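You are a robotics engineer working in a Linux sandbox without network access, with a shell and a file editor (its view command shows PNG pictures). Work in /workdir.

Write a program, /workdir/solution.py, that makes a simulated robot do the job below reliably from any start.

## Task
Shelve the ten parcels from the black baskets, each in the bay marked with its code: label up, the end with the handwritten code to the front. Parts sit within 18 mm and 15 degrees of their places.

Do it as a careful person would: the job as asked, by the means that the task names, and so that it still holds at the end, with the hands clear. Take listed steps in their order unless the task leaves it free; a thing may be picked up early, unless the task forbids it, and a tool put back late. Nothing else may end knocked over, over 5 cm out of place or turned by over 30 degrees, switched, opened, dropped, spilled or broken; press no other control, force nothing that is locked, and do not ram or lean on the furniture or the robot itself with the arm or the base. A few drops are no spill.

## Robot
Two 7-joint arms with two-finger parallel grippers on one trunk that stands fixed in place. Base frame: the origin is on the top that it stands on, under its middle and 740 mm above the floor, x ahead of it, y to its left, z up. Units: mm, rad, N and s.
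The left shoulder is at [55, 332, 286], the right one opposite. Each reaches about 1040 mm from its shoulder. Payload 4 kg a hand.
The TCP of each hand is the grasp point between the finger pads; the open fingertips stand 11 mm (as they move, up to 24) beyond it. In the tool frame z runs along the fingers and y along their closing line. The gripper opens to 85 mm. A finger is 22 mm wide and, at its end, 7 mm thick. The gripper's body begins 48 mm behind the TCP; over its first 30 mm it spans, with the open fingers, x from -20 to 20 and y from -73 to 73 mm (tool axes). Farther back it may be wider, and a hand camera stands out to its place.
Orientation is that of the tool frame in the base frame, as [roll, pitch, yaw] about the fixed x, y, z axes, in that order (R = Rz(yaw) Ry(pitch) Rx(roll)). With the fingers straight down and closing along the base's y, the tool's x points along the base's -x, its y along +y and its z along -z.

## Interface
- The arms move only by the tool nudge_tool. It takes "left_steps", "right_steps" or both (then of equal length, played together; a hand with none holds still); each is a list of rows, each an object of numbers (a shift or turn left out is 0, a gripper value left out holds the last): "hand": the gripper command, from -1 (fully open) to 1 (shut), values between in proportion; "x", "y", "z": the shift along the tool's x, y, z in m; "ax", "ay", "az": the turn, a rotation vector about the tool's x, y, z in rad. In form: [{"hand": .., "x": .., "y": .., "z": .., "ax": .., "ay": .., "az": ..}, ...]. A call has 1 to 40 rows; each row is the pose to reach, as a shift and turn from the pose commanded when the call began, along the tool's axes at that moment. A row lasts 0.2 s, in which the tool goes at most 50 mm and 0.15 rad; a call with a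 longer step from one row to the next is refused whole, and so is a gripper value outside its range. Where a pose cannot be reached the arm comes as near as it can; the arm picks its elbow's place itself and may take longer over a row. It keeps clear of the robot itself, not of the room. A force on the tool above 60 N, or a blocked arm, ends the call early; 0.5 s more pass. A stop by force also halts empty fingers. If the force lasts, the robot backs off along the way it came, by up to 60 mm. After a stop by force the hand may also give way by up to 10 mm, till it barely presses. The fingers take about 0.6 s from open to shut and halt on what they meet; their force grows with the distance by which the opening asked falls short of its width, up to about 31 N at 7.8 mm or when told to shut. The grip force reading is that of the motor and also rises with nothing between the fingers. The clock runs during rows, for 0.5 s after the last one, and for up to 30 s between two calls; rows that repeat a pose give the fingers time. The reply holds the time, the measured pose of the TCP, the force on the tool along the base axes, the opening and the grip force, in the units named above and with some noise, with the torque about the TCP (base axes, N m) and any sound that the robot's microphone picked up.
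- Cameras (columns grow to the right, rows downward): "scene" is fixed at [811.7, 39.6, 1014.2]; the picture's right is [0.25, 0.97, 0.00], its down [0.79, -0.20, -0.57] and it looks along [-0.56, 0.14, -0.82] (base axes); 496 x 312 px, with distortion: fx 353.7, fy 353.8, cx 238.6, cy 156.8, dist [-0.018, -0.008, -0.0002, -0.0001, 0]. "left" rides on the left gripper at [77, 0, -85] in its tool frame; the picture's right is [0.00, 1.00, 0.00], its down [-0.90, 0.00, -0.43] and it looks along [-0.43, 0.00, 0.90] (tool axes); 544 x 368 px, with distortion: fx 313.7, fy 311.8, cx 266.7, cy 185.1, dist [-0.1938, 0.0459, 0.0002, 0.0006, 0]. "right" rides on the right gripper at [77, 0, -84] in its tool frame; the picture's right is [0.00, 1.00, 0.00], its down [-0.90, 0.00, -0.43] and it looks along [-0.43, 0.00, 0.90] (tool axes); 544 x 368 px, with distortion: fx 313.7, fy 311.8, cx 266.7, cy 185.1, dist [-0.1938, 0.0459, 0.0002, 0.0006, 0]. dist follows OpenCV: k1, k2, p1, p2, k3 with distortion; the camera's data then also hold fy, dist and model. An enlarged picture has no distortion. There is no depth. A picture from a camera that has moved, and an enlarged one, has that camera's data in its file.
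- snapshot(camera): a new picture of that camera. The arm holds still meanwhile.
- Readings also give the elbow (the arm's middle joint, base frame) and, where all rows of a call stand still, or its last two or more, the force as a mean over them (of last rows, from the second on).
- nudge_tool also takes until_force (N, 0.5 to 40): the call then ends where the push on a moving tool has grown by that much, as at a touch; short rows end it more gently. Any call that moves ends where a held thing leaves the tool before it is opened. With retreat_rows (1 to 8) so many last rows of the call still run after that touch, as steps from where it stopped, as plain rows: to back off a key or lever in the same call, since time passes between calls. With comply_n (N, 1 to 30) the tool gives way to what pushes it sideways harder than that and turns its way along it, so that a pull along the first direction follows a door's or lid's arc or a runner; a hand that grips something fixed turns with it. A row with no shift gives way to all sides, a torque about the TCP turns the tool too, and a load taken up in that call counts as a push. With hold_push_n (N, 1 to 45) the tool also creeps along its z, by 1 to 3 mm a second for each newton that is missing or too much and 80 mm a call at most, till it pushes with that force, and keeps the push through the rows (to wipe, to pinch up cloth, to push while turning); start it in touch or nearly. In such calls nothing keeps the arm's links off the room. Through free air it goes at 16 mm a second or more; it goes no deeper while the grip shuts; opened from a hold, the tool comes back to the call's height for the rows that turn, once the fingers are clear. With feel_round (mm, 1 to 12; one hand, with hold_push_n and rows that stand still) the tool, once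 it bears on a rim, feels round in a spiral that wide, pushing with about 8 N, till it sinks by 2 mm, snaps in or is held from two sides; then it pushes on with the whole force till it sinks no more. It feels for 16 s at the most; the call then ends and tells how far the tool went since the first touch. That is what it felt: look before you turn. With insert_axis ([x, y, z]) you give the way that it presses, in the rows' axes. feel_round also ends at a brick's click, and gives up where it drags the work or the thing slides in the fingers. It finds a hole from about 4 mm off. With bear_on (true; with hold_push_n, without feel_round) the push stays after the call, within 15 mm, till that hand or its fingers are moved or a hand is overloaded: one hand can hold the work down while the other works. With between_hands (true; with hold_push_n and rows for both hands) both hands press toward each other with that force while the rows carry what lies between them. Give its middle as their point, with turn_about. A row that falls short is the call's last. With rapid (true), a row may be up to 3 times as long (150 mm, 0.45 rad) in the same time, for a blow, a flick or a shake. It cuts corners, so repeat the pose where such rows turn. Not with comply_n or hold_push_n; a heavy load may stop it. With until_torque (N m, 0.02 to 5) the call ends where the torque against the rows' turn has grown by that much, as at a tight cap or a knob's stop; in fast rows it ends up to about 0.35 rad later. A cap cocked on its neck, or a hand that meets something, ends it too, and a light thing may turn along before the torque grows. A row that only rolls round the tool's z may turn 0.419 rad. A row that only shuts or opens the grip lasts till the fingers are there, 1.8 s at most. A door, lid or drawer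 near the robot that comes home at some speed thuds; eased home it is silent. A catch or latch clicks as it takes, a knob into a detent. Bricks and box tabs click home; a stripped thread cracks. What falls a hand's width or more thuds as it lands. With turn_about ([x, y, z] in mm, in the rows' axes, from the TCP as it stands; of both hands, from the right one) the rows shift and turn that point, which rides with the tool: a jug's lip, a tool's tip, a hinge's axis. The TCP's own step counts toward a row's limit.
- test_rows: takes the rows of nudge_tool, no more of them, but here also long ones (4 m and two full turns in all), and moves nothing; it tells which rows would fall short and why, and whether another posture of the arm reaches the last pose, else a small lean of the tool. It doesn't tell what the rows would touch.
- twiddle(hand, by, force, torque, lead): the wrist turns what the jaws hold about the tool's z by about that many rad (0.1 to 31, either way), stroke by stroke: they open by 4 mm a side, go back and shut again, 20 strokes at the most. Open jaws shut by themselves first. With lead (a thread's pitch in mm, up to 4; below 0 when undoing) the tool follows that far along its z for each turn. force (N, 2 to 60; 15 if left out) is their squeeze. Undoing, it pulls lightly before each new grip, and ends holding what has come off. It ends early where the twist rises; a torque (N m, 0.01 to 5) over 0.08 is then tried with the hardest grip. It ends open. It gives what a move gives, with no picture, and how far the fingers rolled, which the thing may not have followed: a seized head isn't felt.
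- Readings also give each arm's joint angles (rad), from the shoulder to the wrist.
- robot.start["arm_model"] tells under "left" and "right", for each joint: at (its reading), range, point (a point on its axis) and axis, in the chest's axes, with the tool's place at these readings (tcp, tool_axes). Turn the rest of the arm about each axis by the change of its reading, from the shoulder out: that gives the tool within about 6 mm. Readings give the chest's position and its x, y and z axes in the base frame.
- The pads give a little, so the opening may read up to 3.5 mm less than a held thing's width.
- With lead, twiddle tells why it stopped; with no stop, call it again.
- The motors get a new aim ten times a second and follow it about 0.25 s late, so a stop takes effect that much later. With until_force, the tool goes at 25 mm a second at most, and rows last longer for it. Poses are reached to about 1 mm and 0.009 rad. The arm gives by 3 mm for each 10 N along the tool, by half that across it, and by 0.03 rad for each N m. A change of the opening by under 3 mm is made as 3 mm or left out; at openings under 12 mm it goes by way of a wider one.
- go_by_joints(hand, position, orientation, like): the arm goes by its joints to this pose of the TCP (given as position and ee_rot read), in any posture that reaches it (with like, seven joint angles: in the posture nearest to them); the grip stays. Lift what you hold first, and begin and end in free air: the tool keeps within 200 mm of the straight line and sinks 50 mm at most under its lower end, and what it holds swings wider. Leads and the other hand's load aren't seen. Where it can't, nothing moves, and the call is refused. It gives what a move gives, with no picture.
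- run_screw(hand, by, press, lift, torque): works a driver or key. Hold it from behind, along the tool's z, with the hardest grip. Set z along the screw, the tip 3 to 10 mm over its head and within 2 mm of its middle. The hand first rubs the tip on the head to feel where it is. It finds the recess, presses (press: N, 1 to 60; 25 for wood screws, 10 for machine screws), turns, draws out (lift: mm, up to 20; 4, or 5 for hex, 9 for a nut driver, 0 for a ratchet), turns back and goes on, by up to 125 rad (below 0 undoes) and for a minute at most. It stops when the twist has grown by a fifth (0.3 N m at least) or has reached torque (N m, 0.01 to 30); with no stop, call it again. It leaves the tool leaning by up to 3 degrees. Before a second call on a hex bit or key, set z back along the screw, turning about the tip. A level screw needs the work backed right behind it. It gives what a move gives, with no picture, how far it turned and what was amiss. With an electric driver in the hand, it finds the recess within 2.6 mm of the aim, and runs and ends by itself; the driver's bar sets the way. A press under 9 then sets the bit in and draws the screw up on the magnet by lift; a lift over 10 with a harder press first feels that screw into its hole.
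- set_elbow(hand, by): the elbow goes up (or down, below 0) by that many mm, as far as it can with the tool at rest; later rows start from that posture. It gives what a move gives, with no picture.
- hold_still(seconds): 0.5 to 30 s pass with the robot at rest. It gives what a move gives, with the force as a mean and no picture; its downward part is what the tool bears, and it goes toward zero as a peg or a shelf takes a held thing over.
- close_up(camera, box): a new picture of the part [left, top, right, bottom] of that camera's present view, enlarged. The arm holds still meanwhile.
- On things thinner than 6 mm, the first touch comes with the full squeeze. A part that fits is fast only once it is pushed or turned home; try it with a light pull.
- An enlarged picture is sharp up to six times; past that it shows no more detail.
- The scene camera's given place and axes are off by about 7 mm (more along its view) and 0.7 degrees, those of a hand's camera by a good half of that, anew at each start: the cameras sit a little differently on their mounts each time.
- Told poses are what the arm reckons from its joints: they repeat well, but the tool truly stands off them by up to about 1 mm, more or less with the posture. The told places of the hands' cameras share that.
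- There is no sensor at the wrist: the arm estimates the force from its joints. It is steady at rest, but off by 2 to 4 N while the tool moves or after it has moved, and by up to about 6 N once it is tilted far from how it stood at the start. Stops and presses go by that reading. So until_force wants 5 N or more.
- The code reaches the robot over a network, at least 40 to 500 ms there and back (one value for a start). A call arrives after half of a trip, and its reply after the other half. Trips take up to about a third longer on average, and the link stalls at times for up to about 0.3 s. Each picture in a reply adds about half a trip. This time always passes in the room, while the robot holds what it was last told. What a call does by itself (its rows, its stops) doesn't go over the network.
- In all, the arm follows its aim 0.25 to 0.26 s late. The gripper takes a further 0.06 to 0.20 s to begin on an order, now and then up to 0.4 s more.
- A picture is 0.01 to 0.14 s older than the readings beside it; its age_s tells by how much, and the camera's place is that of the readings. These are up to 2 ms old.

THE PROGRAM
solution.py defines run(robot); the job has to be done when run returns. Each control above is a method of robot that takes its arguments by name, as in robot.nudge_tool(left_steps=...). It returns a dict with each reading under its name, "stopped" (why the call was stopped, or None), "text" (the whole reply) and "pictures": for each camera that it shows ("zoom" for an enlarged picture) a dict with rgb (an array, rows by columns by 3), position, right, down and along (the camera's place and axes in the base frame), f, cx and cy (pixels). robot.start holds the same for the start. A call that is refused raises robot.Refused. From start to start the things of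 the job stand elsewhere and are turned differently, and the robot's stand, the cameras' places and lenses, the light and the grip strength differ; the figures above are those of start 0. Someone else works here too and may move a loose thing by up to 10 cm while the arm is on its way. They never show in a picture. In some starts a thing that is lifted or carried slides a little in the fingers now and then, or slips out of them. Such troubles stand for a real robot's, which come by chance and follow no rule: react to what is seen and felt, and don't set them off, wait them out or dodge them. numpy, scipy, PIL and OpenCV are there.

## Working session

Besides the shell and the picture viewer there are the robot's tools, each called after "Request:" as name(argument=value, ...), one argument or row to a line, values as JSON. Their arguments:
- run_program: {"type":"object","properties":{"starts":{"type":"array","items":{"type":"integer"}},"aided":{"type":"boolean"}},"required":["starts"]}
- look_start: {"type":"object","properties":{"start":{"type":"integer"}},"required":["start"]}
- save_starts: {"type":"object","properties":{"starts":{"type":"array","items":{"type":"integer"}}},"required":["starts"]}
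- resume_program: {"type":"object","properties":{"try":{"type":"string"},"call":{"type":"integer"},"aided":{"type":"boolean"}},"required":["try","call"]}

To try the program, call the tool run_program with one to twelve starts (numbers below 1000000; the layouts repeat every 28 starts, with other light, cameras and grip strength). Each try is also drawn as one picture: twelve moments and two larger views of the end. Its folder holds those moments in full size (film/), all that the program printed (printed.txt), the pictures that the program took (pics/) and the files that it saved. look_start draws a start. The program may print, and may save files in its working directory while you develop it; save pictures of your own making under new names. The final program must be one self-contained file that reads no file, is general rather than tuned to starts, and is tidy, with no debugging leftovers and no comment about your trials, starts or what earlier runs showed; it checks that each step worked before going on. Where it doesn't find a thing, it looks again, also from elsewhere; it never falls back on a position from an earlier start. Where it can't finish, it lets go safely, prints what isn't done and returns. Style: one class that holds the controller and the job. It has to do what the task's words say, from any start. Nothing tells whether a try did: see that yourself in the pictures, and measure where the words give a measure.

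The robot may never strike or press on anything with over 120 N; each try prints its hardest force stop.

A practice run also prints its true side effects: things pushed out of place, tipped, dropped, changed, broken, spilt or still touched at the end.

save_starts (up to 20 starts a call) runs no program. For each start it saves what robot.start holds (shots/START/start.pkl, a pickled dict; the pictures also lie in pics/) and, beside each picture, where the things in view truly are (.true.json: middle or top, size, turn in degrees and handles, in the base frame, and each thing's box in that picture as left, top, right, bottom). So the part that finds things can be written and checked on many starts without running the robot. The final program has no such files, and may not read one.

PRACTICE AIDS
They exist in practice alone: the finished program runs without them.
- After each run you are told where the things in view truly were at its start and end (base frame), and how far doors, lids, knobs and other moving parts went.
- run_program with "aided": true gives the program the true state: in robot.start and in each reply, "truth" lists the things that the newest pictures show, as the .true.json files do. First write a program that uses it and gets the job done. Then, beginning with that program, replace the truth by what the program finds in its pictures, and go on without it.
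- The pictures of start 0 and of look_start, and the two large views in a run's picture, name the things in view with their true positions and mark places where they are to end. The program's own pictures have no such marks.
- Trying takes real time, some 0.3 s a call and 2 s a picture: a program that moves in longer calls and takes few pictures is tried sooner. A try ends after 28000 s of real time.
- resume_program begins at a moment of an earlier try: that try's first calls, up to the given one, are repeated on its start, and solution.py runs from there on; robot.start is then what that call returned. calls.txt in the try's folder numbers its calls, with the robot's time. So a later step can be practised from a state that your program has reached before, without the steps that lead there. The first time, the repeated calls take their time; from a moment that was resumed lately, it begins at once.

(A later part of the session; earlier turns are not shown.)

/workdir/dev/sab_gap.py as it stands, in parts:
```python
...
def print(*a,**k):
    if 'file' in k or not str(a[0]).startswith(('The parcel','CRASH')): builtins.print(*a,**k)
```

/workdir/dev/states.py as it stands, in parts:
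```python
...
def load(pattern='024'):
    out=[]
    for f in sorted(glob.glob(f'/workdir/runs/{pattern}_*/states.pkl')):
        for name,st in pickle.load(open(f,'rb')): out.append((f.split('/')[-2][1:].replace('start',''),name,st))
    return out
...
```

Request:
run_program(
  starts=[51,52,53,54,55,56,57,58,59,60,61,62],
)

```text
start 51: the program ran to its end; ended at 524 s after 290 calls; force stops 0; side effects: none; picture: runs/027_start51/film.png
truly, at the start (base frame, mm): coded parcel middle [340.0, -769.0, 35.0], turned 92.0 degrees; coded parcel middle [342.0, -676.0, 28.0], turned -93.0 degrees; coded parcel middle [225.0, -727.0, 39.0], turned -177.0 degrees; coded parcel middle [113.0, -773.0, 32.0], turned -86.0 degrees; coded parcel middle [111.0, -680.0, 27.0], turned 88.0 degrees; coded parcel middle [429.0, -52.0, 37.0], turned -85.0 degrees; coded parcel middle [426.0, 41.0, 33.0], turned 89.0 degrees; coded parcel middle [294.0, -5.0, 30.0], turned 1.0 degrees; coded parcel middle [199.0, -62.0, 36.0], turned 96.0 degrees; coded parcel middle [194.0, 31.0, 26.0], turned -91.0 degrees; sorting basket middle [225.0, -725.0, 17.0], turned 90.0 degrees; sorting basket middle [311.0, -10.0, 17.0], turned 93.0 degrees
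truly, at the end (base frame, mm): coded parcel middle [216.0, -350.0, 166.0], turned 89.0 degrees; coded parcel middle [358.0, -194.0, 64.0], turned 91.0 degrees; coded parcel middle [358.0, -428.0, 75.0], turned 90.0 degrees; coded parcel middle [221.0, -506.0, 163.0], turned 88.0 degrees; coded parcel middle [355.0, -350.0, 63.0], turned 90.0 degrees; coded parcel middle [218.0, -194.0, 168.0], turned 90.0 degrees; coded parcel middle [358.0, -506.0, 69.0], turned 88.0 degrees; coded parcel middle [216.0, -428.0, 161.0], turned 90.0 degrees; coded parcel middle [359.0, -272.0, 72.0], turned 90.0 degrees; coded parcel middle [219.0, -272.0, 157.0], turned 88.0 degrees; sorting basket middle [225.0, -725.0, 17.0], turned 90.0 degrees
The parcel for bay 2 of tier 2 slipped out of the fingers.
The parcel for bay 1 of tier 2 slipped out of the fingers.
The parcel for bay 1 of tier 2 slipped out of the fingers.
tries 14

start 52: the program ran to its end; ended at 685 s after 358 calls; force stops 0; side effects: none; picture: runs/027_start52/film.png
truly, at the start (base frame, mm): coded parcel middle [407.0, -151.0, 35.0], turned 99.0 degrees; coded parcel middle [399.0, -59.0, 28.0], turned -86.0 degrees; coded parcel middle [289.0, -123.0, 39.0], turned -170.0 degrees; coded parcel middle [182.0, -182.0, 32.0], turned -79.0 degrees; coded parcel middle [170.0, -90.0, 27.0], turned 95.0 degrees; coded parcel middle [286.0, 586.0, 37.0], turned -83.0 degrees; coded parcel middle [279.0, 679.0, 33.0], turned 91.0 degrees; coded parcel middle [166.0, 621.0, 30.0], turned 8.0 degrees; coded parcel middle [57.0, 566.0, 36.0], turned 98.0 degrees; coded parcel middle [47.0, 659.0, 26.0], turned -89.0 degrees; sorting basket middle [166.0, 623.0, 17.0], turned 95.0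 degrees; sorting basket middle [289.0, -121.0, 17.0], turned 97.0 degrees
truly, at the end (base frame, mm): coded parcel middle [214.0, 250.0, 166.0], turned 89.0 degrees; coded parcel middle [357.0, 407.0, 64.0], turned 90.0 degrees; coded parcel middle [357.0, 173.0, 75.0], turned 90.0 degrees; coded parcel middle [219.0, 94.0, 163.0], turned 89.0 degrees; coded parcel middle [356.0, 251.0, 63.0], turned 90.0 degrees; coded parcel middle [216.0, 406.0, 168.0], turned 90.0 degrees; coded parcel middle [360.0, 95.0, 69.0], turned 89.0 degrees; coded parcel middle [216.0, 171.0, 161.0], turned 92.0 degrees; coded parcel middle [359.0, 328.0, 72.0], turned 90.0 degrees; coded parcel middle [218.0, 328.0, 157.0], turned 89.0 degrees; sorting basket middle [166.0, 623.0, 17.0], turned 95.0 degrees; label feeder middle [194.0, -925.0, 38.0], turned 90.0 degrees
The parcel for bay 2 of tier 2 slipped out of the fingers.
The parcel for bay 3 of tier 1 slipped out of the fingers.
The parcel for bay 5 of tier 1 slipped out of the fingers.
The parcel for bay 5 of tier 1 slipped out of the fingers.
The parcel for bay 1 of tier 2 slipped out of the fingers.
tries 17

start 53: the program ran to its end; ended at 369 s after 213 calls; force stops 0; side effects: none; picture: runs/027_start53/film.png
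truly, at the start (base frame, mm): coded parcel middle [352.0, -740.0, 35.0], turned 93.0 degrees; coded parcel middle [352.0, -647.0, 28.0], turned -92.0 degrees; coded parcel middle [237.0, -700.0, 39.0], turned -176.0 degrees; coded parcel middle [113.0, -726.0, 32.0], turned 82.0 degrees; coded parcel middle [134.0, -637.0, 27.0], turned 105.0 degrees; coded parcel middle [368.0, 17.0, 37.0], turned -100.0 degrees; coded parcel middle [388.0, 96.0, 33.0], turned 88.0 degrees; coded parcel middle [272.0, 42.0, 30.0], turned 5.0 degrees; coded parcel middle [160.0, -6.0, 36.0], turned 95.0 degrees; coded parcel middle [155.0, 86.0, 26.0], turned -92.0 degrees; sorting basket middle [237.0, -698.0, 17.0], turned 91.0 degrees; sorting basket middle [272.0, 44.0, 17.0], turned 92.0 degrees
truly, at the end (base frame, mm): coded parcel middle [215.0, -349.0, 166.0], turned 89.0 degrees; coded parcel middle [359.0, -194.0, 64.0], turned 91.0 degrees; coded parcel middle [356.0, -428.0, 75.0], turned 89.0 degrees; coded parcel middle [219.0, -506.0, 163.0], turned 89.0 degrees; coded parcel middle [356.0, -350.0, 63.0], turned 91.0 degrees; coded parcel middle [217.0, -194.0, 168.0], turned 90.0 degrees; coded parcel middle [359.0, -506.0, 69.0], turned 88.0 degrees; coded parcel middle [218.0, -428.0, 161.0], turned 91.0 degrees; coded parcel middle [357.0, -272.0, 72.0], turned 90.0 degrees; coded parcel middle [218.0, -272.0, 157.0], turned 89.0 degrees; sorting basket middle [237.0, -698.0, 17.0], turned 91.0 degrees
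tries 10

start 54: the program ran to its end; ended at 517 s after 246 calls; force stops 0; side effects: none; picture: runs/027_start54/film.png
truly, at the start (base frame, mm): coded parcel middle [403.0, -114.0, 35.0], turned 92.0 degrees; coded parcel middle [398.0, -41.0, 28.0], turned -89.0 degrees; coded parcel middle [285.0, -99.0, 39.0], turned -173.0 degrees; coded parcel middle [176.0, -152.0, 32.0], turned -82.0 degrees; coded parcel middle [168.0, -59.0, 27.0], turned 92.0 degrees; coded parcel middle [345.0, 627.0, 37.0], turned -72.0 degrees; coded parcel middle [322.0, 717.0, 33.0], turned 102.0 degrees; coded parcel middle [235.0, 647.0, 30.0], turned -163.0 degrees; coded parcel middle [124.0, 566.0, 36.0], turned 109.0 degrees; coded parcel middle [97.0, 655.0, 26.0], turned -78.0 degrees; sorting basket middle [285.0, -97.0, 17.0], turned 94.0 degrees; sorting basket middle [221.0, 641.0, 17.0], turned 106.0 degrees
truly, at the end (base frame, mm): coded parcel middle [216.0, 249.0, 166.0], turned 89.0 degrees; coded parcel middle [358.0, 406.0, 64.0], turned 91.0 degrees; coded parcel middle [357.0, 171.0, 75.0], turned 90.0 degrees; coded parcel middle [219.0, 93.0, 163.0], turned 89.0 degrees; coded parcel middle [356.0, 249.0, 63.0], turned 91.0 degrees; coded parcel middle [217.0, 406.0, 168.0], turned 90.0 degrees; coded parcel middle [358.0, 93.0, 69.0], turned 91.0 degrees; coded parcel middle [215.0, 171.0, 161.0], turned 90.0 degrees; coded parcel middle [358.0, 328.0, 72.0], turned 90.0 degrees; coded parcel middle [219.0, 328.0, 157.0], turned 89.0 degrees; sorting basket middle [221.0, 641.0, 17.0], turned 106.0 degrees; label feeder middle [194.0, -925.0, 38.0], turned 90.0 degrees
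The parcel for bay 2 of tier 2 slipped out of the fingers.
tries 12

start 55: the program ran to its end; ended at 362 s after 215 calls; force stops 0; side effects: none; picture: runs/027_start55/film.png
truly, at the start (base frame, mm): coded parcel middle [382.0, -756.0, 35.0], turned 99.0 degrees; coded parcel middle [374.0, -664.0, 28.0], turned -86.0 degrees; coded parcel middle [263.0, -727.0, 39.0], turned -170.0 degrees; coded parcel middle [156.0, -784.0, 32.0], turned -79.0 degrees; coded parcel middle [145.0, -692.0, 27.0], turned 95.0 degrees; coded parcel middle [387.0, -21.0, 37.0], turned -81.0 degrees; coded parcel middle [378.0, 71.0, 33.0], turned 93.0 degrees; coded parcel middle [266.0, 10.0, 30.0], turned 10.0 degrees; coded parcel middle [158.0, -47.0, 36.0], turned 100.0 degrees; coded parcel middle [147.0, 45.0, 26.0], turned -87.0 degrees; sorting basket middle [263.0, -725.0, 17.0], turned 97.0 degrees; sorting basket middle [266.0, 12.0, 17.0], turned 97.0 degrees
truly, at the end (base frame, mm): coded parcel middle [215.0, -351.0, 166.0], turned 89.0 degrees; coded parcel middle [355.0, -195.0, 64.0], turned 91.0 degrees; coded parcel middle [356.0, -428.0, 75.0], turned 90.0 degrees; coded parcel middle [218.0, -507.0, 163.0], turned 89.0 degrees; coded parcel middle [355.0, -350.0, 63.0], turned 92.0 degrees; coded parcel middle [216.0, -196.0, 168.0], turned 90.0 degrees; coded parcel middle [359.0, -506.0, 69.0], turned 90.0 degrees; coded parcel middle [217.0, -429.0, 161.0], turned 92.0 degrees; coded parcel middle [357.0, -272.0, 72.0], turned 90.0 degrees; coded parcel middle [218.0, -273.0, 157.0], turned 89.0 degrees; sorting basket middle [263.0, -725.0, 17.0], turned 97.0 degrees
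tries 10

start 56: the program ran to its end; ended at 454 s after 217 calls; force stops 0; side effects: none; picture: runs/027_start56/film.png
truly, at the start (base frame, mm): coded parcel middle [404.0, -163.0, 35.0], turned -101.0 degrees; coded parcel middle [407.0, -81.0, 28.0], turned -93.0 degrees; coded parcel middle [290.0, -130.0, 39.0], turned -177.0 degrees; coded parcel middle [193.0, -165.0, 32.0], turned 101.0 degrees; coded parcel middle [176.0, -81.0, 27.0], turned 88.0 degrees; coded parcel middle [361.0, 601.0, 37.0], turned -79.0 degrees; coded parcel middle [349.0, 693.0, 33.0], turned 95.0 degrees; coded parcel middle [240.0, 627.0, 30.0], turned 12.0 degrees; coded parcel middle [134.0, 566.0, 36.0], turned 102.0 degrees; coded parcel middle [118.0, 658.0, 26.0], turned -85.0 degrees; sorting basket middle [239.0, 629.0, 17.0], turned 99.0 degrees; sorting basket middle [290.0, -128.0, 17.0], turned 90.0 degrees
truly, at the end (base frame, mm): coded parcel middle [215.0, 250.0, 166.0], turned 89.0 degrees; coded parcel middle [358.0, 406.0, 64.0], turned 91.0 degrees; coded parcel middle [357.0, 172.0, 75.0], turned 89.0 degrees; coded parcel middle [219.0, 94.0, 163.0], turned 88.0 degrees; coded parcel middle [356.0, 250.0, 63.0], turned 91.0 degrees; coded parcel middle [218.0, 406.0, 168.0], turned 90.0 degrees; coded parcel middle [360.0, 95.0, 69.0], turned 88.0 degrees; coded parcel middle [218.0, 172.0, 161.0], turned 91.0 degrees; coded parcel middle [359.0, 328.0, 72.0], turned 90.0 degrees; coded parcel middle [219.0, 329.0, 157.0], turned 89.0 degrees; sorting basket middle [239.0, 629.0, 17.0], turned 99.0 degrees; label feeder middle [194.0, -925.0, 38.0], turned 90.0 degrees
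tries 10

start 57: the program ran to its end; ended at 396 s after 223 calls; force stops 0; side effects: none; picture: runs/027_start57/film.png
truly, at the start (base frame, mm): coded parcel middle [395.0, -202.0, 35.0], turned 83.0 degrees; coded parcel middle [413.0, -111.0, 28.0], turned -102.0 degrees; coded parcel middle [289.0, -141.0, 39.0], turned 174.0 degrees; coded parcel middle [170.0, -167.0, 32.0], turned -95.0 degrees; coded parcel middle [185.0, -75.0, 27.0], turned 79.0 degrees; coded parcel middle [365.0, 569.0, 37.0], turned -96.0 degrees; coded parcel middle [380.0, 660.0, 33.0], turned 78.0 degrees; coded parcel middle [257.0, 630.0, 30.0], turned -5.0 degrees; coded parcel middle [137.0, 603.0, 36.0], turned 85.0 degrees; coded parcel middle [150.0, 696.0, 26.0], turned -102.0 degrees; sorting basket middle [289.0, -139.0, 17.0], turned 81.0 degrees; sorting basket middle [257.0, 632.0, 17.0], turned 82.0 degrees
truly, at the end (base frame, mm): coded parcel middle [217.0, 250.0, 166.0], turned 90.0 degrees; coded parcel middle [357.0, 406.0, 64.0], turned 91.0 degrees; coded parcel middle [356.0, 172.0, 75.0], turned 89.0 degrees; coded parcel middle [217.0, 94.0, 163.0], turned 90.0 degrees; coded parcel middle [356.0, 250.0, 63.0], turned 90.0 degrees; coded parcel middle [217.0, 406.0, 168.0], turned 90.0 degrees; coded parcel middle [358.0, 94.0, 69.0], turned 90.0 degrees; coded parcel middle [216.0, 173.0, 161.0], turned 92.0 degrees; coded parcel middle [358.0, 329.0, 72.0], turned 90.0 degrees; coded parcel middle [217.0, 329.0, 157.0], turned 89.0 degrees; sorting basket middle [257.0, 632.0, 17.0], turned 82.0 degrees; label feeder middle [194.0, -925.0, 38.0], turned 90.0 degrees
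tries 11

start 58: the program ran to its end; ended at 408 s after 216 calls; force stops 0; side effects: none; picture: runs/027_start58/film.png
truly, at the start (base frame, mm): coded parcel middle [349.0, -764.0, 35.0], turned 93.0 degrees; coded parcel middle [350.0, -671.0, 28.0], turned -92.0 degrees; coded parcel middle [234.0, -723.0, 39.0], turned -176.0 degrees; coded parcel middle [122.0, -771.0, 32.0], turned -85.0 degrees; coded parcel middle [119.0, -678.0, 27.0], turned 89.0 degrees; coded parcel middle [388.0, -23.0, 37.0], turned -91.0 degrees; coded parcel middle [394.0, 70.0, 33.0], turned 83.0 degrees; coded parcel middle [274.0, 28.0, 30.0], turned 0.0 degrees; coded parcel middle [158.0, -11.0, 36.0], turned 90.0 degrees; coded parcel middle [189.0, 80.0, 26.0], turned -97.0 degrees; sorting basket middle [234.0, -721.0, 17.0], turned 91.0 degrees; sorting basket middle [274.0, 30.0, 17.0], turned 87.0 degrees
truly, at the end (base frame, mm): coded parcel middle [216.0, -351.0, 166.0], turned 88.0 degrees; coded parcel middle [358.0, -194.0, 64.0], turned 91.0 degrees; coded parcel middle [358.0, -428.0, 75.0], turned 90.0 degrees; coded parcel middle [219.0, -507.0, 163.0], turned 89.0 degrees; coded parcel middle [356.0, -350.0, 63.0], turned 91.0 degrees; coded parcel middle [218.0, -194.0, 168.0], turned 90.0 degrees; coded parcel middle [360.0, -507.0, 69.0], turned 90.0 degrees; coded parcel middle [217.0, -428.0, 161.0], turned 92.0 degrees; coded parcel middle [359.0, -272.0, 72.0], turned 90.0 degrees; coded parcel middle [219.0, -272.0, 157.0], turned 89.0 degrees; sorting basket middle [234.0, -721.0, 17.0], turned 91.0 degrees
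tries 10

start 59: the program ran to its end; ended at 778 s after 326 calls; force stops 0; side effects: none; picture: runs/027_start59/film.png
truly, at the start (base frame, mm): coded parcel middle [364.0, -651.0, 35.0], turned -69.0 degrees; coded parcel middle [369.0, -568.0, 28.0], turned -87.0 degrees; coded parcel middle [257.0, -630.0, 39.0], turned -171.0 degrees; coded parcel middle [150.0, -686.0, 32.0], turned -80.0 degrees; coded parcel middle [139.0, -594.0, 27.0], turned 94.0 degrees; coded parcel middle [387.0, 48.0, 37.0], turned -103.0 degrees; coded parcel middle [413.0, 137.0, 33.0], turned 71.0 degrees; coded parcel middle [309.0, 106.0, 30.0], turned 165.0 degrees; coded parcel middle [165.0, 108.0, 36.0], turned 78.0 degrees; coded parcel middle [165.0, 204.0, 26.0], turned -22.0 degrees; sorting basket middle [257.0, -628.0, 17.0], turned 96.0 degrees; sorting basket middle [287.0, 123.0, 17.0], turned 75.0 degrees
truly, at the end (base frame, mm): coded parcel middle [216.0, -251.0, 166.0], turned 90.0 degrees; coded parcel middle [359.0, -93.0, 64.0], turned 90.0 degrees; coded parcel middle [357.0, -328.0, 75.0], turned 89.0 degrees; coded parcel middle [220.0, -406.0, 163.0], turned 89.0 degrees; coded parcel middle [356.0, -250.0, 63.0], turned 90.0 degrees; coded parcel middle [216.0, -94.0, 168.0], turned 90.0 degrees; coded parcel middle [358.0, -406.0, 69.0], turned 89.0 degrees; coded parcel middle [215.0, -328.0, 161.0], turned 92.0 degrees; coded parcel middle [357.0, -172.0, 72.0], turned 90.0 degrees; coded parcel middle [216.0, -172.0, 157.0], turned 89.0 degrees; sorting basket middle [256.0, -627.0, 17.0], turned 96.0 degrees
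The parcel for bay 1 of tier 2 slipped out of the fingers.
The parcel for bay 1 of tier 2 slipped out of the fingers.
tries 21

start 60: the program ran to its end; ended at 541 s after 287 calls; force stops 0; side effects: none; picture: runs/027_start60/film.png
truly, at the start (base frame, mm): coded parcel middle [383.0, -144.0, 35.0], turned 97.0 degrees; coded parcel middle [378.0, -51.0, 28.0], turned -88.0 degrees; coded parcel middle [266.0, -111.0, 39.0], turned -172.0 degrees; coded parcel middle [137.0, -160.0, 32.0], turned -176.0 degrees; coded parcel middle [148.0, -73.0, 27.0], turned 93.0 degrees; coded parcel middle [335.0, 601.0, 37.0], turned -83.0 degrees; coded parcel middle [334.0, 689.0, 33.0], turned 105.0 degrees; coded parcel middle [215.0, 636.0, 30.0], turned 8.0 degrees; coded parcel middle [106.0, 583.0, 36.0], turned 98.0 degrees; coded parcel middle [97.0, 675.0, 26.0], turned -89.0 degrees; sorting basket middle [266.0, -109.0, 17.0], turned 95.0 degrees; sorting basket middle [215.0, 638.0, 17.0], turned 95.0 degrees
truly, at the end (base frame, mm): coded parcel middle [216.0, 250.0, 166.0], turned 89.0 degrees; coded parcel middle [358.0, 406.0, 64.0], turned 91.0 degrees; coded parcel middle [356.0, 172.0, 75.0], turned 90.0 degrees; coded parcel middle [219.0, 94.0, 163.0], turned 89.0 degrees; coded parcel middle [354.0, 249.0, 63.0], turned 90.0 degrees; coded parcel middle [217.0, 406.0, 168.0], turned 89.0 degrees; coded parcel middle [358.0, 94.0, 69.0], turned 88.0 degrees; coded parcel middle [216.0, 172.0, 161.0], turned 92.0 degrees; coded parcel middle [357.0, 328.0, 72.0], turned 90.0 degrees; coded parcel middle [216.0, 328.0, 157.0], turned 89.0 degrees; sorting basket middle [215.0, 638.0, 17.0], turned 95.0 degrees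; label feeder middle [194.0, -925.0, 38.0], turned 90.0 degrees
The parcel for bay 5 of tier 2 slipped out of the fingers.
The parcel for bay 5 of tier 2 slipped out of the fingers.
tries 13

start 61: the program ran to its end; ended at 375 s after 218 calls; force stops 0; side effects: none; picture: runs/027_start61/film.png
truly, at the start (base frame, mm): coded parcel middle [273.0, -783.0, 35.0], turned 79.0 degrees; coded parcel middle [318.0, -696.0, 28.0], turned -19.0 degrees; coded parcel middle [174.0, -698.0, 39.0], turned -34.0 degrees; coded parcel middle [52.0, -733.0, 32.0], turned -99.0 degrees; coded parcel middle [72.0, -643.0, 27.0], turned 75.0 degrees; coded parcel middle [378.0, 1.0, 37.0], turned -82.0 degrees; coded parcel middle [370.0, 94.0, 33.0], turned 92.0 degrees; coded parcel middle [258.0, 33.0, 30.0], turned 9.0 degrees; coded parcel middle [150.0, -23.0, 36.0], turned 99.0 degrees; coded parcel middle [138.0, 69.0, 26.0], turned -88.0 degrees; sorting basket middle [258.0, 35.0, 17.0], turned 96.0 degrees; sorting basket middle [172.0, -713.0, 17.0], turned 77.0 degrees
truly, at the end (base frame, mm): coded parcel middle [216.0, -350.0, 166.0], turned 89.0 degrees; coded parcel middle [357.0, -193.0, 64.0], turned 91.0 degrees; coded parcel middle [357.0, -427.0, 75.0], turned 89.0 degrees; coded parcel middle [219.0, -505.0, 163.0], turned 89.0 degrees; coded parcel middle [357.0, -349.0, 63.0], turned 92.0 degrees; coded parcel middle [217.0, -192.0, 168.0], turned 90.0 degrees; coded parcel middle [359.0, -505.0, 69.0], turned 88.0 degrees; coded parcel middle [217.0, -428.0, 161.0], turned 92.0 degrees; coded parcel middle [358.0, -271.0, 72.0], turned 90.0 degrees; coded parcel middle [219.0, -271.0, 157.0], turned 89.0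 degrees; sorting basket middle [172.0, -713.0, 17.0], turned 77.0 degrees
tries 10

start 62: the program ran to its end; ended at 516 s after 236 calls; force stops 0; side effects: none; picture: runs/027_start62/film.png
truly, at the start (base frame, mm): coded parcel middle [364.0, -155.0, 35.0], turned 96.0 degrees; coded parcel middle [360.0, -62.0, 28.0], turned -89.0 degrees; coded parcel middle [247.0, -121.0, 39.0], turned -173.0 degrees; coded parcel middle [138.0, -175.0, 32.0], turned -82.0 degrees; coded parcel middle [130.0, -82.0, 27.0], turned 92.0 degrees; coded parcel middle [294.0, 547.0, 37.0], turned -108.0 degrees; coded parcel middle [346.0, 626.0, 33.0], turned 164.0 degrees; coded parcel middle [201.0, 629.0, 30.0], turned -17.0 degrees; coded parcel middle [100.0, 635.0, 36.0], turned -98.0 degrees; coded parcel middle [109.0, 714.0, 26.0], turned -114.0 degrees; sorting basket middle [201.0, 631.0, 17.0], turned 70.0 degrees; sorting basket middle [247.0, -119.0, 17.0], turned 94.0 degrees
truly, at the end (base frame, mm): coded parcel middle [215.0, 249.0, 166.0], turned 89.0 degrees; coded parcel middle [357.0, 407.0, 64.0], turned 92.0 degrees; coded parcel middle [357.0, 171.0, 75.0], turned 90.0 degrees; coded parcel middle [219.0, 93.0, 163.0], turned 89.0 degrees; coded parcel middle [356.0, 251.0, 63.0], turned 92.0 degrees; coded parcel middle [217.0, 406.0, 168.0], turned 90.0 degrees; coded parcel middle [358.0, 94.0, 69.0], turned 90.0 degrees; coded parcel middle [217.0, 172.0, 161.0], turned 90.0 degrees; coded parcel middle [356.0, 329.0, 72.0], turned 90.0 degrees; coded parcel middle [217.0, 328.0, 157.0], turned 90.0 degrees; sorting basket middle [201.0, 631.0, 17.0], turned 70.0 degrees; label feeder middle [194.0, -925.0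, 38.0], turned 90.0 degrees
The parcel for bay 4 of tier 2 slipped out of the fingers.
tries 11
```

```bash
cd /workdir && python3 tmp/sc.py 027_ | cut -c1-230; cmp dev/core.py dev/core_v4a.py && echo same
```

```text
== 027_start51 min ex -86.9
71 4-2 plan SLIP !set_ L[298,-4,57]R[0,0,-90]
233 4-1 plan SLIP !set_ I[170,-663,75]R[9,27,-71]
352 4-1 resc at[0,0,-14] R[180,0,180] g67 top[0,0,1] L[224,-728,59]R[0,0,0]
373 4-1 plan SLIP !set_ L[217,-712,59]R[0,0,-16]
== 027_start52 min ex -90.7
81 4-2 plan SLIP !set_ L[169,604,54]R[0,0,-83]
125 7-3 plan SLIP !set_ L[170,-83,47]R[0,0,0]
151 7-5 plan SLIP !set_ L[399,-56,50]R[0,0,-180]
171 7-5 plan SLIP !set_ L[402,-54,50]R[0,0,175]
283 4-1 plan SLIP !set_ I[216,-156,46]R[82,90,0]
428 4-1 resc at[-30,0,-27] R[0,90,0] g66 top[-1,0,0] I[317,-116,45]R[-6,90,0]
475 4-1 resc at[-30,0,-20] R[180,45,180] g66 top[0,0,1] L[284,-119,58]R[0,0,10]
== 027_start53 min ex -74.0
== 027_start54 min ex -74.0
67 4-2 plan SLIP !set_ I[225,584,73]R[-8,16,78]
248 4-1 plan L[244,-157,59]R[0,0,-170] !take
== 027_start55 min ex -58.8
== 027_start56 min ex -55.0
== 027_start57 min ex -67.1
118 7-5 plan L[386,-94,50]R[0,0,165] !take
== 027_start58 min ex -59.2
== 027_start59 min ex -82.0
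277 4-1 plan SLIP !set_ L[167,-590,38]R[0,0,-111]
301 4-1 plan L[167,-590,37]R[0,0,-111] !take
315 4-1 plan L[167,-589,38]R[0,0,-111] !take
329 4-1 resc at[0,0,-1] R[180,0,180] g67 top[0,0,1] L[165,-589,38]R[0,0,-110] !take
348 4-1 PUSH [122,-573,36] [26,-9,0]) cpu5 t57 t57 L[165,-590,38]R[0,0,-110]
365 4-1 PUSH [122,-574,36] [28,1,0]) cpu5 t56 t56 L[165,-591,40]R[0,0,-111]
382 4-1 PUSH [122,-574,37] [20,-19,0]) cpu5 t56 t56 L[165,-591,42]R[0,0,-111]
399 4-1 PUSH [208,-608,39] [-27,4,0]) cpu6 t57 t57 L[165,-592,42]R[0,0,-111]
 L[160,-587,46]R[0,0,-107]
425 4-1 plan !take
431 4-1 plan SLIP !set_ L[174,-589,59]R[0,0,-109]
451 4-1 plan !take
== 027_start60 min ex -65.2
264 4-5 plan SLIP !set_ I[338,679,26]R[90,0,165]
332 4-5 resc at[28,8,-33] R[90,0,-44] g85 top[1,0,0] SLIP !set_ I[255,705,54]R[-105,-90,0]
375 4-5 resc at[34,0,-20] R[180,-54,180] g65 top[0,0,1] L[213,638,70]R[0,0,5]
== 027_start61 min ex -73.0
== 027_start62 min ex -49.9
243 4-4 plan SLIP !set_ L[110,718,47]R[0,0,157]
same
```

```bash
cd /workdir && sed -n 277,470p runs/027_start59/trace.txt | sed -E 's/ q \[[^]]*\] ex [-0-9.]+//' | cut -c1-190 | grep -v "snapshot\|close_up" | head -150; ls runs/027_start59/pics | tail -60 | tr '\n' ' '
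```

```text
refresh P7-4[356.9, -171.0, 104.3]R[0.0, 0.0, 0.6] -> True 
plan -> (P4-1[149.3, -686.2, 59.5]R[0.0, 0.0, -168.0] {at=[0.0, 0.0, -8.1] axes=R[180.0, 0.0, 0.0] width=47.46 gap=67.46 aside=0 cost=0.30 watched=True} ([218.5, -406.5, 190.5] R[0.0, 0.0, 0
  #193 t385 nudge n28 [159.6, -655.7, 223.9] gap 61.6 0.2 F [0.0, 0.0, -0.6] 
  #194 t387 nudge n7 [149.3, -686.4, 101.5] gap 61.6 0.0 F [0.5, 0.3, 1.4] 
  #195 t388 nudge n1 [149.5, -686.5, 101.4] gap 67.5 0.0 F [0.3, 0.0, 1.3] 
refresh P4-1[149.4, -686.4, 59.7]R[0.0, 0.0, -168.2] -> True 
  #197 t390 nudge n2 [149.5, -686.5, 101.5] gap 67.5 0.0 F [0.6, 0.1, 1.2] 
  #198 t393 nudge n11 [148.9, -685.9, 51.6] gap 67.5 0.2 F [-1.0, 0.7, 0.2] 
  #199 t394 nudge n1 [149.0, -686.3, 52.1] gap 48.0 19.8 F [-1.0, 0.7, 0.1] 
take P4-1[149.4, -686.4, 59.7]R[0.0, 0.0, -168.2] -> True 
seat P4-1[149.4, -686.4, 59.7]R[0.0, 0.0, -168.2] -> ([-1.1, -0.1, -6.5] R[-180.0, -0.6, 0.1]) 
  #201 t400 nudge n32 [180.1, -562.5, 232.2] gap 42.4 0.0 F [0.2, -0.8, 0.6] STOP in row 20 (right hand): the held thing left the tool heard: thud
set_down P4-1[149.4, -686.4, 59.7]R[0.0, 0.0, -168.2]? -> False 
  #202 t401 nudge n1 [180.2, -562.4, 232.2] gap 51.2 0.0 F [0.0, -0.8, 0.8] 
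  #203 t402 nudge n3 [179.9, -562.4, 294.9] gap 51.2 0.0 F [-0.7, -0.3, 0.4] 
  #204 t404 nudge n1 [179.7, -562.3, 294.4] gap 85.1 0.1 F [-0.3, -0.5, 0.3] 
  #205 t405 nudge n4 [256.4, -583.7, 328.0] gap 85.1 0.0 F [-0.7, 1.3, 0.1] 
find_basket view -> {centre=[255.0, -627.3, 34.0] yaw=0.10 sure=True} 
stray_cardboard view -> arr658 
  #207 t412 nudge n4 [182.6, -528.1, 328.6] gap 85.1 0.0 F [1.1, 1.8, 1.0] 
look_for P4-1[167.2, -590.0, 38.0]R[0.0, 0.0, -111.5] -> None cpu9
plan -> (P4-1[167.2, -590.0, 38.0]R[0.0, 0.0, -111.5] {at=[0.0, 0.0, -8.1] axes=R[180.0, 0.0, 0.0] width=47.46 gap=67.46 aside=0 cost=0.30 watched=True} ([218.5, -406.5, 190.5] R[0.0, 0.0, 0
  #209 t419 nudge n9 [167.3, -589.5, 80.1] gap 85.1 0.0 F [0.2, -1.1, 1.0] 
  #210 t420 nudge n1 [167.7, -589.4, 79.9] gap 67.2 0.0 F [-0.2, -0.3, 0.0] 
refresh P4-1[167.2, -590.0, 38.0]R[0.0, 0.0, -111.5] -> False 
  #212 t422 nudge n1 [167.7, -589.4, 80.0] gap 85.1 0.1 F [-0.1, -0.2, 0.0] 
  #213 t425 nudge n9 [255.4, -582.4, 329.6] gap 85.1 0.0 F [-0.2, 0.4, 0.7] 
find_basket view -> {centre=[255.3, -627.4, 34.0] yaw=0.10 sure=True} 
stray_cardboard view -> arr660 
  #215 t431 nudge n4 [182.9, -527.1, 327.2] gap 85.1 0.0 F [0.7, 0.1, 0.7] 
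look_for P4-1[167.0, -590.0, 37.2]R[0.0, 0.0, -111.6] -> None cpu9
take P4-1[167.0, -590.0, 37.2]R[0.0, 0.0, -111.6] -> False cpu9
plan -> (P4-1[167.0, -590.0, 37.2]R[0.0, 0.0, -111.6] {at=[0.0, 0.0, -4.1] axes=R[180.0, 0.0, 0.0] width=47.46 gap=67.46 aside=0 cost=0.55 watched=True} ([218.5, -406.5, 190.5] R[0.0, 0.0, 0
  #217 t439 nudge n9 [166.6, -589.9, 79.2] gap 85.1 0.1 F [0.2, -0.9, -0.1] 
  #218 t440 nudge n1 [166.7, -589.7, 79.6] gap 67.2 0.0 F [0.2, -0.4, -0.5] 
refresh P4-1[167.0, -590.0, 37.2]R[0.0, 0.0, -111.6] -> False 
  #220 t442 nudge n1 [166.7, -589.7, 79.6] gap 85.1 0.1 F [0.1, -0.3, -0.4] 
  #221 t445 nudge n9 [255.4, -583.2, 329.0] gap 85.1 0.0 F [1.6, 0.3, 0.4] 
find_basket view -> {centre=[255.3, -627.4, 34.0] yaw=0.10 sure=True} 
stray_cardboard view -> arr661 
  #223 t451 nudge n4 [183.2, -527.1, 328.1] gap 85.1 0.1 F [-0.1, -0.7, 1.2] 
look_for P4-1[167.0, -589.9, 38.1]R[0.0, 0.0, -111.4] -> None cpu9
take P4-1[167.0, -589.9, 38.1]R[0.0, 0.0, -111.4] -> False cpu9
plan_rescue -> (P4-1[167.0, -589.9, 38.1]R[0.0, 0.0, -111.4] {at=[0.0, 0.0, -1.0] axes=R[180.0, 0.0, 180.0] width=47.46 gap=67.46 aside=0 cost=2.94 watched=False top=[0.0, 0.0, 1.0] room=11.
  #225 t468 go_by n0 [166.8, -590.1, 270.5] gap 85.1 0.1 F [0.9, 0.6, 0.7] 
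  #226 t470 nudge n7 [167.0, -589.6, 80.1] gap 85.1 0.0 F [0.2, 1.2, 1.2] 
swing -> True 
  #227 t471 nudge n1 [167.1, -589.6, 80.4] gap 67.2 0.2 F [0.4, 1.3, 1.3] 
  #228 t472 nudge n2 [167.7, -590.3, 80.1] gap 67.2 0.0 F [1.1, 0.8, 0.6] 
  #229 t475 nudge n10 [167.1, -590.2, 37.8] gap 67.5 0.8 F [0.4, -0.3, 1.5] 
  #230 t476 nudge n1 [167.4, -590.7, 39.7] gap 56.8 31.5 F [1.1, -1.1, 8.2] 
  #231 t478 nudge n1 [167.2, -590.4, 39.6] gap 67.5 0.0 F [-0.9, -0.5, 0.7] 
  #232 t479 nudge n3 [166.2, -588.8, 77.6] gap 67.5 0.0 F [0.2, 1.4, -1.6] 
  #233 t481 nudge n1 [166.2, -589.1, 77.5] gap 85.1 0.1 F [-0.5, 0.3, -0.8] 
  #234 t487 nudge n28 [255.6, -583.5, 328.1] gap 85.1 0.1 F [1.4, 0.1, 0.1] 
find_basket view -> {centre=[254.7, -627.0, 34.0] yaw=0.10 sure=True} 
stray_cardboard view -> arr671 
  #236 t494 nudge n4 [180.4, -528.3, 328.4] gap 85.1 0.1 F [-0.3, 0.2, 0.7] 
look_for P4-1[165.2, -589.7, 38.8]R[0.0, 0.0, -110.8] -> None cpu9
take P4-1[165.2, -589.7, 38.8]R[0.0, 0.0, -110.8] -> False cpu9
plan_push -> (P4-1[165.2, -589.7, 38.8]R[0.0, 0.0, -110.8] [122.5, -573.5, 36.0] R[-180.0, 0.0, 69.2] [26.2, -9.9, -0.0]) cpu5
  #238 t515 go_by n0 [122.6, -573.5, 270.8] gap 85.1 0.1 F [0.0, -0.1, 0.5] 
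  #239 t517 nudge n6 [122.0, -573.4, 108.5] gap 85.1 0.1 F [1.0, 1.0, 1.0] 
swing -> True 
  #240 t519 nudge n1 [122.1, -573.6, 108.8] gap 0.0 26.2 F [0.6, 1.1, 0.3] 
  #241 t522 nudge n16 [122.2, -574.2, 57.0] gap 0.0 26.7 F [-0.5, 0.2, 1.4] STOP in row 14 (right hand): the force on the tool changed by as much as was asked
  #242 t524 nudge n6 [122.6, -574.2, 57.3] gap 0.0 26.0 F [0.6, 0.4, 2.6] STOP in row 1 (right hand): the force on the tool changed by as much as was asked
  #243 t525 nudge n4 [122.1, -573.6, 148.4] gap 0.0 26.1 F [0.1, -0.1, -0.1] 
  #244 t527 nudge n1 [122.3, -573.9, 148.2] gap 85.1 0.0 F [-0.4, -0.1, -0.7] 
  #245 t533 nudge n28 [255.1, -583.2, 328.4] gap 85.1 0.0 F [-0.2, 0.8, -0.5] 
find_basket view -> {centre=[254.9, -627.0, 34.0] yaw=0.10 sure=True} 
stray_cardboard view -> arr652 
  #247 t540 nudge n4 [181.9, -527.8, 328.4] gap 85.1 0.1 F [0.2, 1.4, 0.8] 
look_for P4-1[165.1, -590.6, 38.9]R[0.0, 0.0, -110.9] -> None cpu9
push P4-1[165.1, -590.6, 38.9]R[0.0, 0.0, -110.9] -> None cpu9
plan_push -> (P4-1[165.1, -590.6, 38.9]R[0.0, 0.0, -110.9] [122.3, -574.3, 36.1] R[-180.0, 0.0, 69.1] [28.0, 1.0, 0.0]) cpu5
  #249 t560 go_by n0 [122.0, -574.6, 271.1] gap 85.1 0.0 F [0.1, -1.0, 1.3] 
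  #250 t562 nudge n6 [122.7, -574.3, 108.6] gap 85.1 0.0 F [0.3, 1.3, 0.1] 
swing -> True 
  #251 t564 nudge n1 [122.7, -574.3, 108.9] gap 0.0 28.6 F [0.4, 0.8, 1.1] 
  #252 t568 nudge n16 [122.9, -574.8, 56.8] gap 0.0 27.9 F [-1.7, 0.6, 5.9] STOP in row 14 (right hand): the force on the tool changed by as much as was asked
  #253 t569 nudge n6 [122.8, -574.5, 56.9] gap 0.0 28.3 F [-0.3, 0.7, 1.0] STOP in row 2 (right hand): the force on the tool changed by as much as was asked
  #254 t570 nudge n4 [122.5, -574.8, 149.2] gap 0.0 27.9 F [-0.8, 0.3, -0.9] 
  #255 t572 nudge n1 [122.8, -574.8, 148.8] gap 85.1 0.0 F [-0.7, 0.3, -0.6] 
  #256 t578 nudge n28 [255.5, -582.2, 327.6] gap 85.1 0.1 F [0.6, -0.6, 0.5] 
find_basket view -> {centre=[254.6, -626.9, 34.0] yaw=0.10 sure=True} 
stray_cardboard view -> arr654 
  #258 t585 nudge n4 [181.1, -528.9, 328.7] gap 85.1 0.1 F [-0.3, -1.3, 0.1] 
look_for P4-1[165.2, -591.1, 40.3]R[0.0, 0.0, -111.1] -> None cpu9
push P4-1[165.2, -591.1, 40.3]R[0.0, 0.0, -111.1] -> None cpu9
plan_push -> (P4-1[165.2, -591.1, 40.3]R[0.0, 0.0, -111.1] [122.5, -574.6, 37.5] R[180.0, 0.0, 68.9] [20.1, -19.5, -0.0]) cpu5
  #260 t606 go_by n0 [122.3, -574.2, 270.2] gap 85.1 0.1 F [0.4, -0.1, 0.7] 
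  #261 t608 nudge n6 [123.3, -574.4, 110.6] gap 85.1 0.1 F [0.0, -0.2, 1.3] 
swing -> True 
  #262 t610 nudge n1 [123.3, -574.4, 111.0] gap 0.0 28.2 F [0.1, -0.5, 1.3] 
  #263 t613 nudge n16 [122.8, -575.4, 56.5] gap 0.0 28.5 F [-0.7, -0.5, 5.0] STOP in row 14 (right hand): the force on the tool changed by as much as was asked
  #264 t614 nudge n5 [122.6, -575.2, 56.6] gap 0.0 28.1 F [0.3, -0.4, 2.4] STOP in row 2 (right hand): the force on the tool changed by as much as was asked
  #265 t616 nudge n4 [123.4, -574.1, 150.1] gap 0.0 28.5 F [1.2, 2.4, 0.7] 
  #266 t618 nudge n1 [122.9, -574.8, 149.9] gap 85.1 0.0 F [0.7, 0.7, 0.6] 
  #267 t625 nudge n28 [254.6, -582.7, 328.8] gap 85.1 0.1 F [0.1, 0.5, 0.7] 
find_basket view -> {centre=[254.7, -626.8, 34.0] yaw=0.10 sure=True} 
stray_cardboard view -> arr650 
  #269 t632 nudge n4 [181.4, -531.7, 328.7] gap 85.1 0.0 F [0.3, 0.4, 0.6] 
look_for P4-1[165.8, -591.6, 42.2]R[0.0, 0.0, -111.1] -> None cpu10
push P4-1[165.8, -591.6, 42.2]R[0.0, 0.0, -111.1] -> None cpu10
plan_push -> (P4-1[165.8, -591.6, 42.2]R[0.0, 0.0, -111.1] [208.4, -608.1, 39.4] R[-180.0, 0.0, -111.1] [-27.6, 4.7, 0.0]) cpu6
  #271 t646 nudge n8 [208.1, -607.9, 111.2] gap 85.1 0.1 F [0.4, 0.1, 0.2] 
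  #272 t647 nudge n1 [208.0, -607.7, 111.4] gap 0.0 28.4 F [1.1, 0.5, 0.5] 
  #273 t651 nudge n16 [208.3, -608.2, 57.9] gap 0.0 28.1 F [0.7, 0.3, 0.5] STOP in row 14 (right hand): the force on the tool changed by as much as was asked
  #274 t652 nudge n5 [208.4, -608.0, 57.8] gap 0.0 27.6 F [1.4, 0.3, -0.6] STOP in row 2 (right hand): the force on the tool changed by as much as was asked
  #275 t654 nudge n4 [208.6, -607.7, 152.3] gap 0.0 28.6 F [-0.1, -0.8, 0.7] 
  #276 t655 nudge n1 [208.4, -607.4, 152.1] gap 85.1 0.1 F [0.2, 0.1, 1.1] 
  #277 t658 nudge n7 [254.1, -582.9, 329.1] gap 85.1 0.1 F [0.3, 0.3, -0.8] 
find_basket view -> {centre=[254.4, -626.7, 34.0] yaw=0.10 sure=True} 
stray_cardboard view -> arr645 
  #279 t665 nudge n4 [182.4, -530.2, 328.4] gap 85.1 0.1 F [1.0, 0.3, 0.4] 
look_for P4-1[165.2, -592.0, 42.1]R[0.0, 0.0, -111.0] -> None cpu10
push P4-1[165.2, -592.0, 42.1]R[0.0, 0.0, -111.0] -> None cpu10
  #281 t693 go_by n0 [368.2, -250.0, 272.9] gap 85.1 0.1 F [0.0, -0.2, 0.8] 
swing -> True 
  #283 t696 nudge n6 [227.7, -250.9, 368.6] gap 85.1 0.1 F [1.0, -0.6, 0.6] 
check_rack -> None 
  #285 t697 nudge n1 [227.6, -250.9, 368.3] gap 85.1 0.1 F [1.0, -0.4, 0.5] 
  #286 t702 nudge n18 [254.6, -583.9, 327.2] gap 85.1 0.1 F [-0.3, 0.9, -0.5] 
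find_basket view -> {centre=[254.5, -626.5, 34.0] yaw=0.10 sure=True} 
look_for P4-1[160.5, -587.9, 46.7]R[0.0, 0.0, -107.4] -> None cpu5
plan -> (P4-1[160.5, -587.9, 46.7]R[0.0, 0.0, -107.4] {at=[0.0, 0.0, 11.9] axes=R[180.0, 0.0, 0.0] width=47.46 gap=67.46 aside=0 cost=6.55 watched=True} ([218.5, -406.5, 190.5] R[0.0, 0.0, 0
  #288 t710 nudge n9 [159.3, -588.0, 89.4] gap 85.1 0.1 F [-0.2, -0.9, 1.2] 
  #289 t711 nudge n1 [159.5, -587.9, 89.5] gap 67.2 0.2 F [-0.2, -0.9, 1.4] 
refresh P4-1[167.1, -591.9, 72.8]R[-0.8, 22.6, -110.4] -> True 
take P4-1[167.1, -591.9, 72.8]R[-0.8, 22.6, -110.4] -> False 
plan -> (P4-1[167.1, -591.9, 72.8]R[-0.8, 22.6, -110.4] {at=[0.0, 0.0, -8.1] axes=R[180.0, 0.0, 0.0] width=47.46 gap=67.46 aside=0 cost=0.30 watched=True} ([218.5, -406.5, 190.5] R[0.0, 0.0,
  #291 t714 nudge n8 [169.1, -589.0, 131.6] gap 67.2 0.1 F [0.0, 0.3, -0.8] 
  #292 t715 nudge n1 [169.1, -588.8, 131.7] gap 67.2 0.1 F [0.0, 0.6, -0.9] 
refresh P4-1[166.9, -591.5, 72.5]R[0.1, 22.9, -110.5] -> True 
  #294 t717 nudge n2 [168.5, -588.1, 131.4] gap 67.2 0.1 F [0.6, -1.2, 0.1] 
  #295 t721 nudge n15 [167.3, -588.8, 64.8] gap 67.2 0.0 F [0.5, -0.3, 0.1] 
  #296 t722 nudge n1 [167.3, -589.0, 65.1] gap 47.7 20.1 F [0.4, -0.8, 0.2] 
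take P4-1[166.9, -591.5, 72.5]R[0.1, 22.9, -110.5] -> True 
seat P4-1[166.9, -591.5, 72.5]R[0.1, 22.9, -110.5] -> ([-0.9, 0.0, -7.1] R[-180.0, -0.7, -1.0]) 
  #298 t725 nudge n31 [166.8, -588.8, 171.4] gap 41.9 0.0 F [0.0, -0.4, -0.2] STOP in row 5 (right hand): the held thing left the tool
set_down P4-1[166.9, -591.5, 72.5]R[0.1, 22.9, -110.5]? -> False 
  #299 t726 nudge n1 [167.0, -588.7, 171.2] gap 51.2 0.1 F [-0.3, 0.1, -0.2] 
  #300 t727 nudge n3 [166.5, -588.8, 233.9] gap 51.2 0.0 F [0.3, 0.0, -0.1] 
  #301 t729 nudge n1 [166.5, -588.8, 233.6] gap 85.1 0.1 F [0.2, -0.1, -0.1] 
  #302 t732 nudge n10 [254.7, -582.4, 329.0] gap 85.1 0.0 F [-1.7, 0.7, 0.0] 
find_basket view -> {centre=[254.5, -626.3, 34.0] yaw=0.10 sure=True} 
look_for P4-1[174.8, -589.6, 59.5]R[0.0, 0.0, -109.1] -> None cpu5
plan -> (P4-1[174.8, -589.6, 59.5]R[0.0, 0.0, -109.1] {at=[0.0, 0.0, -8.1] axes=R[180.0, 0.0, 0.0] width=47.46 gap=67.46 aside=0 cost=0.30 watched=True} ([218.5, -406.5, 190.5] R[0.0, 0.0, 0
  #304 t740 nudge n9 [173.9, -589.7, 100.7] gap 85.1 0.1 F [1.3, -0.7, 0.0] 
248_right.json 248_right.png 251_right.json 251_right.png 254_right.json 254_right.png 257_right.json 257_right.png 260_right.json 260_right.png 262_right.json 262_right.png 274_right.json 274_right.png 277_right.json 277_right.png 287_right.json 287_right.png 289_right.json 289_right.png 299_right.json 299_right.png 301_right.json 301_right.png 311_right.json 311_right.png 313_right.json 313_right.png 322_right.json 322_right.png 324_right.json 324_right.png 327_right.json 327_right.png 329_right.json 329_right.png 332_right.json 332_right.png 335_right.json 335_right.png 338_right.json 338_right.png 342_right.json 342_right.png 349_right.json 349_right.png 352_right.json 352_right.png 355_right.json 355_right.png 359_right.json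 359_right.png 361_right.json 361_right.png 367_right.json 367_right.png 370_right.json 370_right.png 372_right.json 372_right.png 
```

```bash
cd /workdir && ls runs/027_start59/pics/*.png | sed 's/.*\///' | awk -F_ '$1>=225 && $1<=275' | tr '\n' ' '; sed -n 198,210p runs/027_start59/calls.txt | cut -c1-150; tail -2 runs/027_start59/calls.txt | cut -c1-150; python3 - <<'E'
import pickle,cv2,numpy as np
s,c=pickle.load(open('/workdir/runs/027_start59/calls.pkl','rb'))
print(len(c),sum(isinstance(x[2],tuple) for x in c))
ims=[]
for i in (205,207,210):
    print(i,c[i][0])
    ims.append(list(c[i][2]['pictures'].values())[0]['rgb'])
cv2.imwrite('/workdir/tmp/a.png',np.hstack(ims)[...,::-1])
E
```

```text
227_right.png 232_right.png 236_right.png 243_right.png 245_right.png 248_right.png 251_right.png 254_right.png 257_right.png 260_right.png 262_right.png 274_right.png 198 392.6 s nudge_tool
199 394.5 s nudge_tool
200 394.7 s snapshot
201 399.8 s nudge_tool
202 401.0 s nudge_tool
203 402.4 s nudge_tool
204 403.7 s nudge_tool
205 405.3 s nudge_tool
206 405.6 s snapshot
207 411.8 s nudge_tool
208 412.1 s snapshot
209 418.9 s nudge_tool
210 420.1 s nudge_tool
325 773.9 s snapshot
326 777.8 s nudge_tool
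326 0
205 snapshot
207 snapshot
210 snapshot
```

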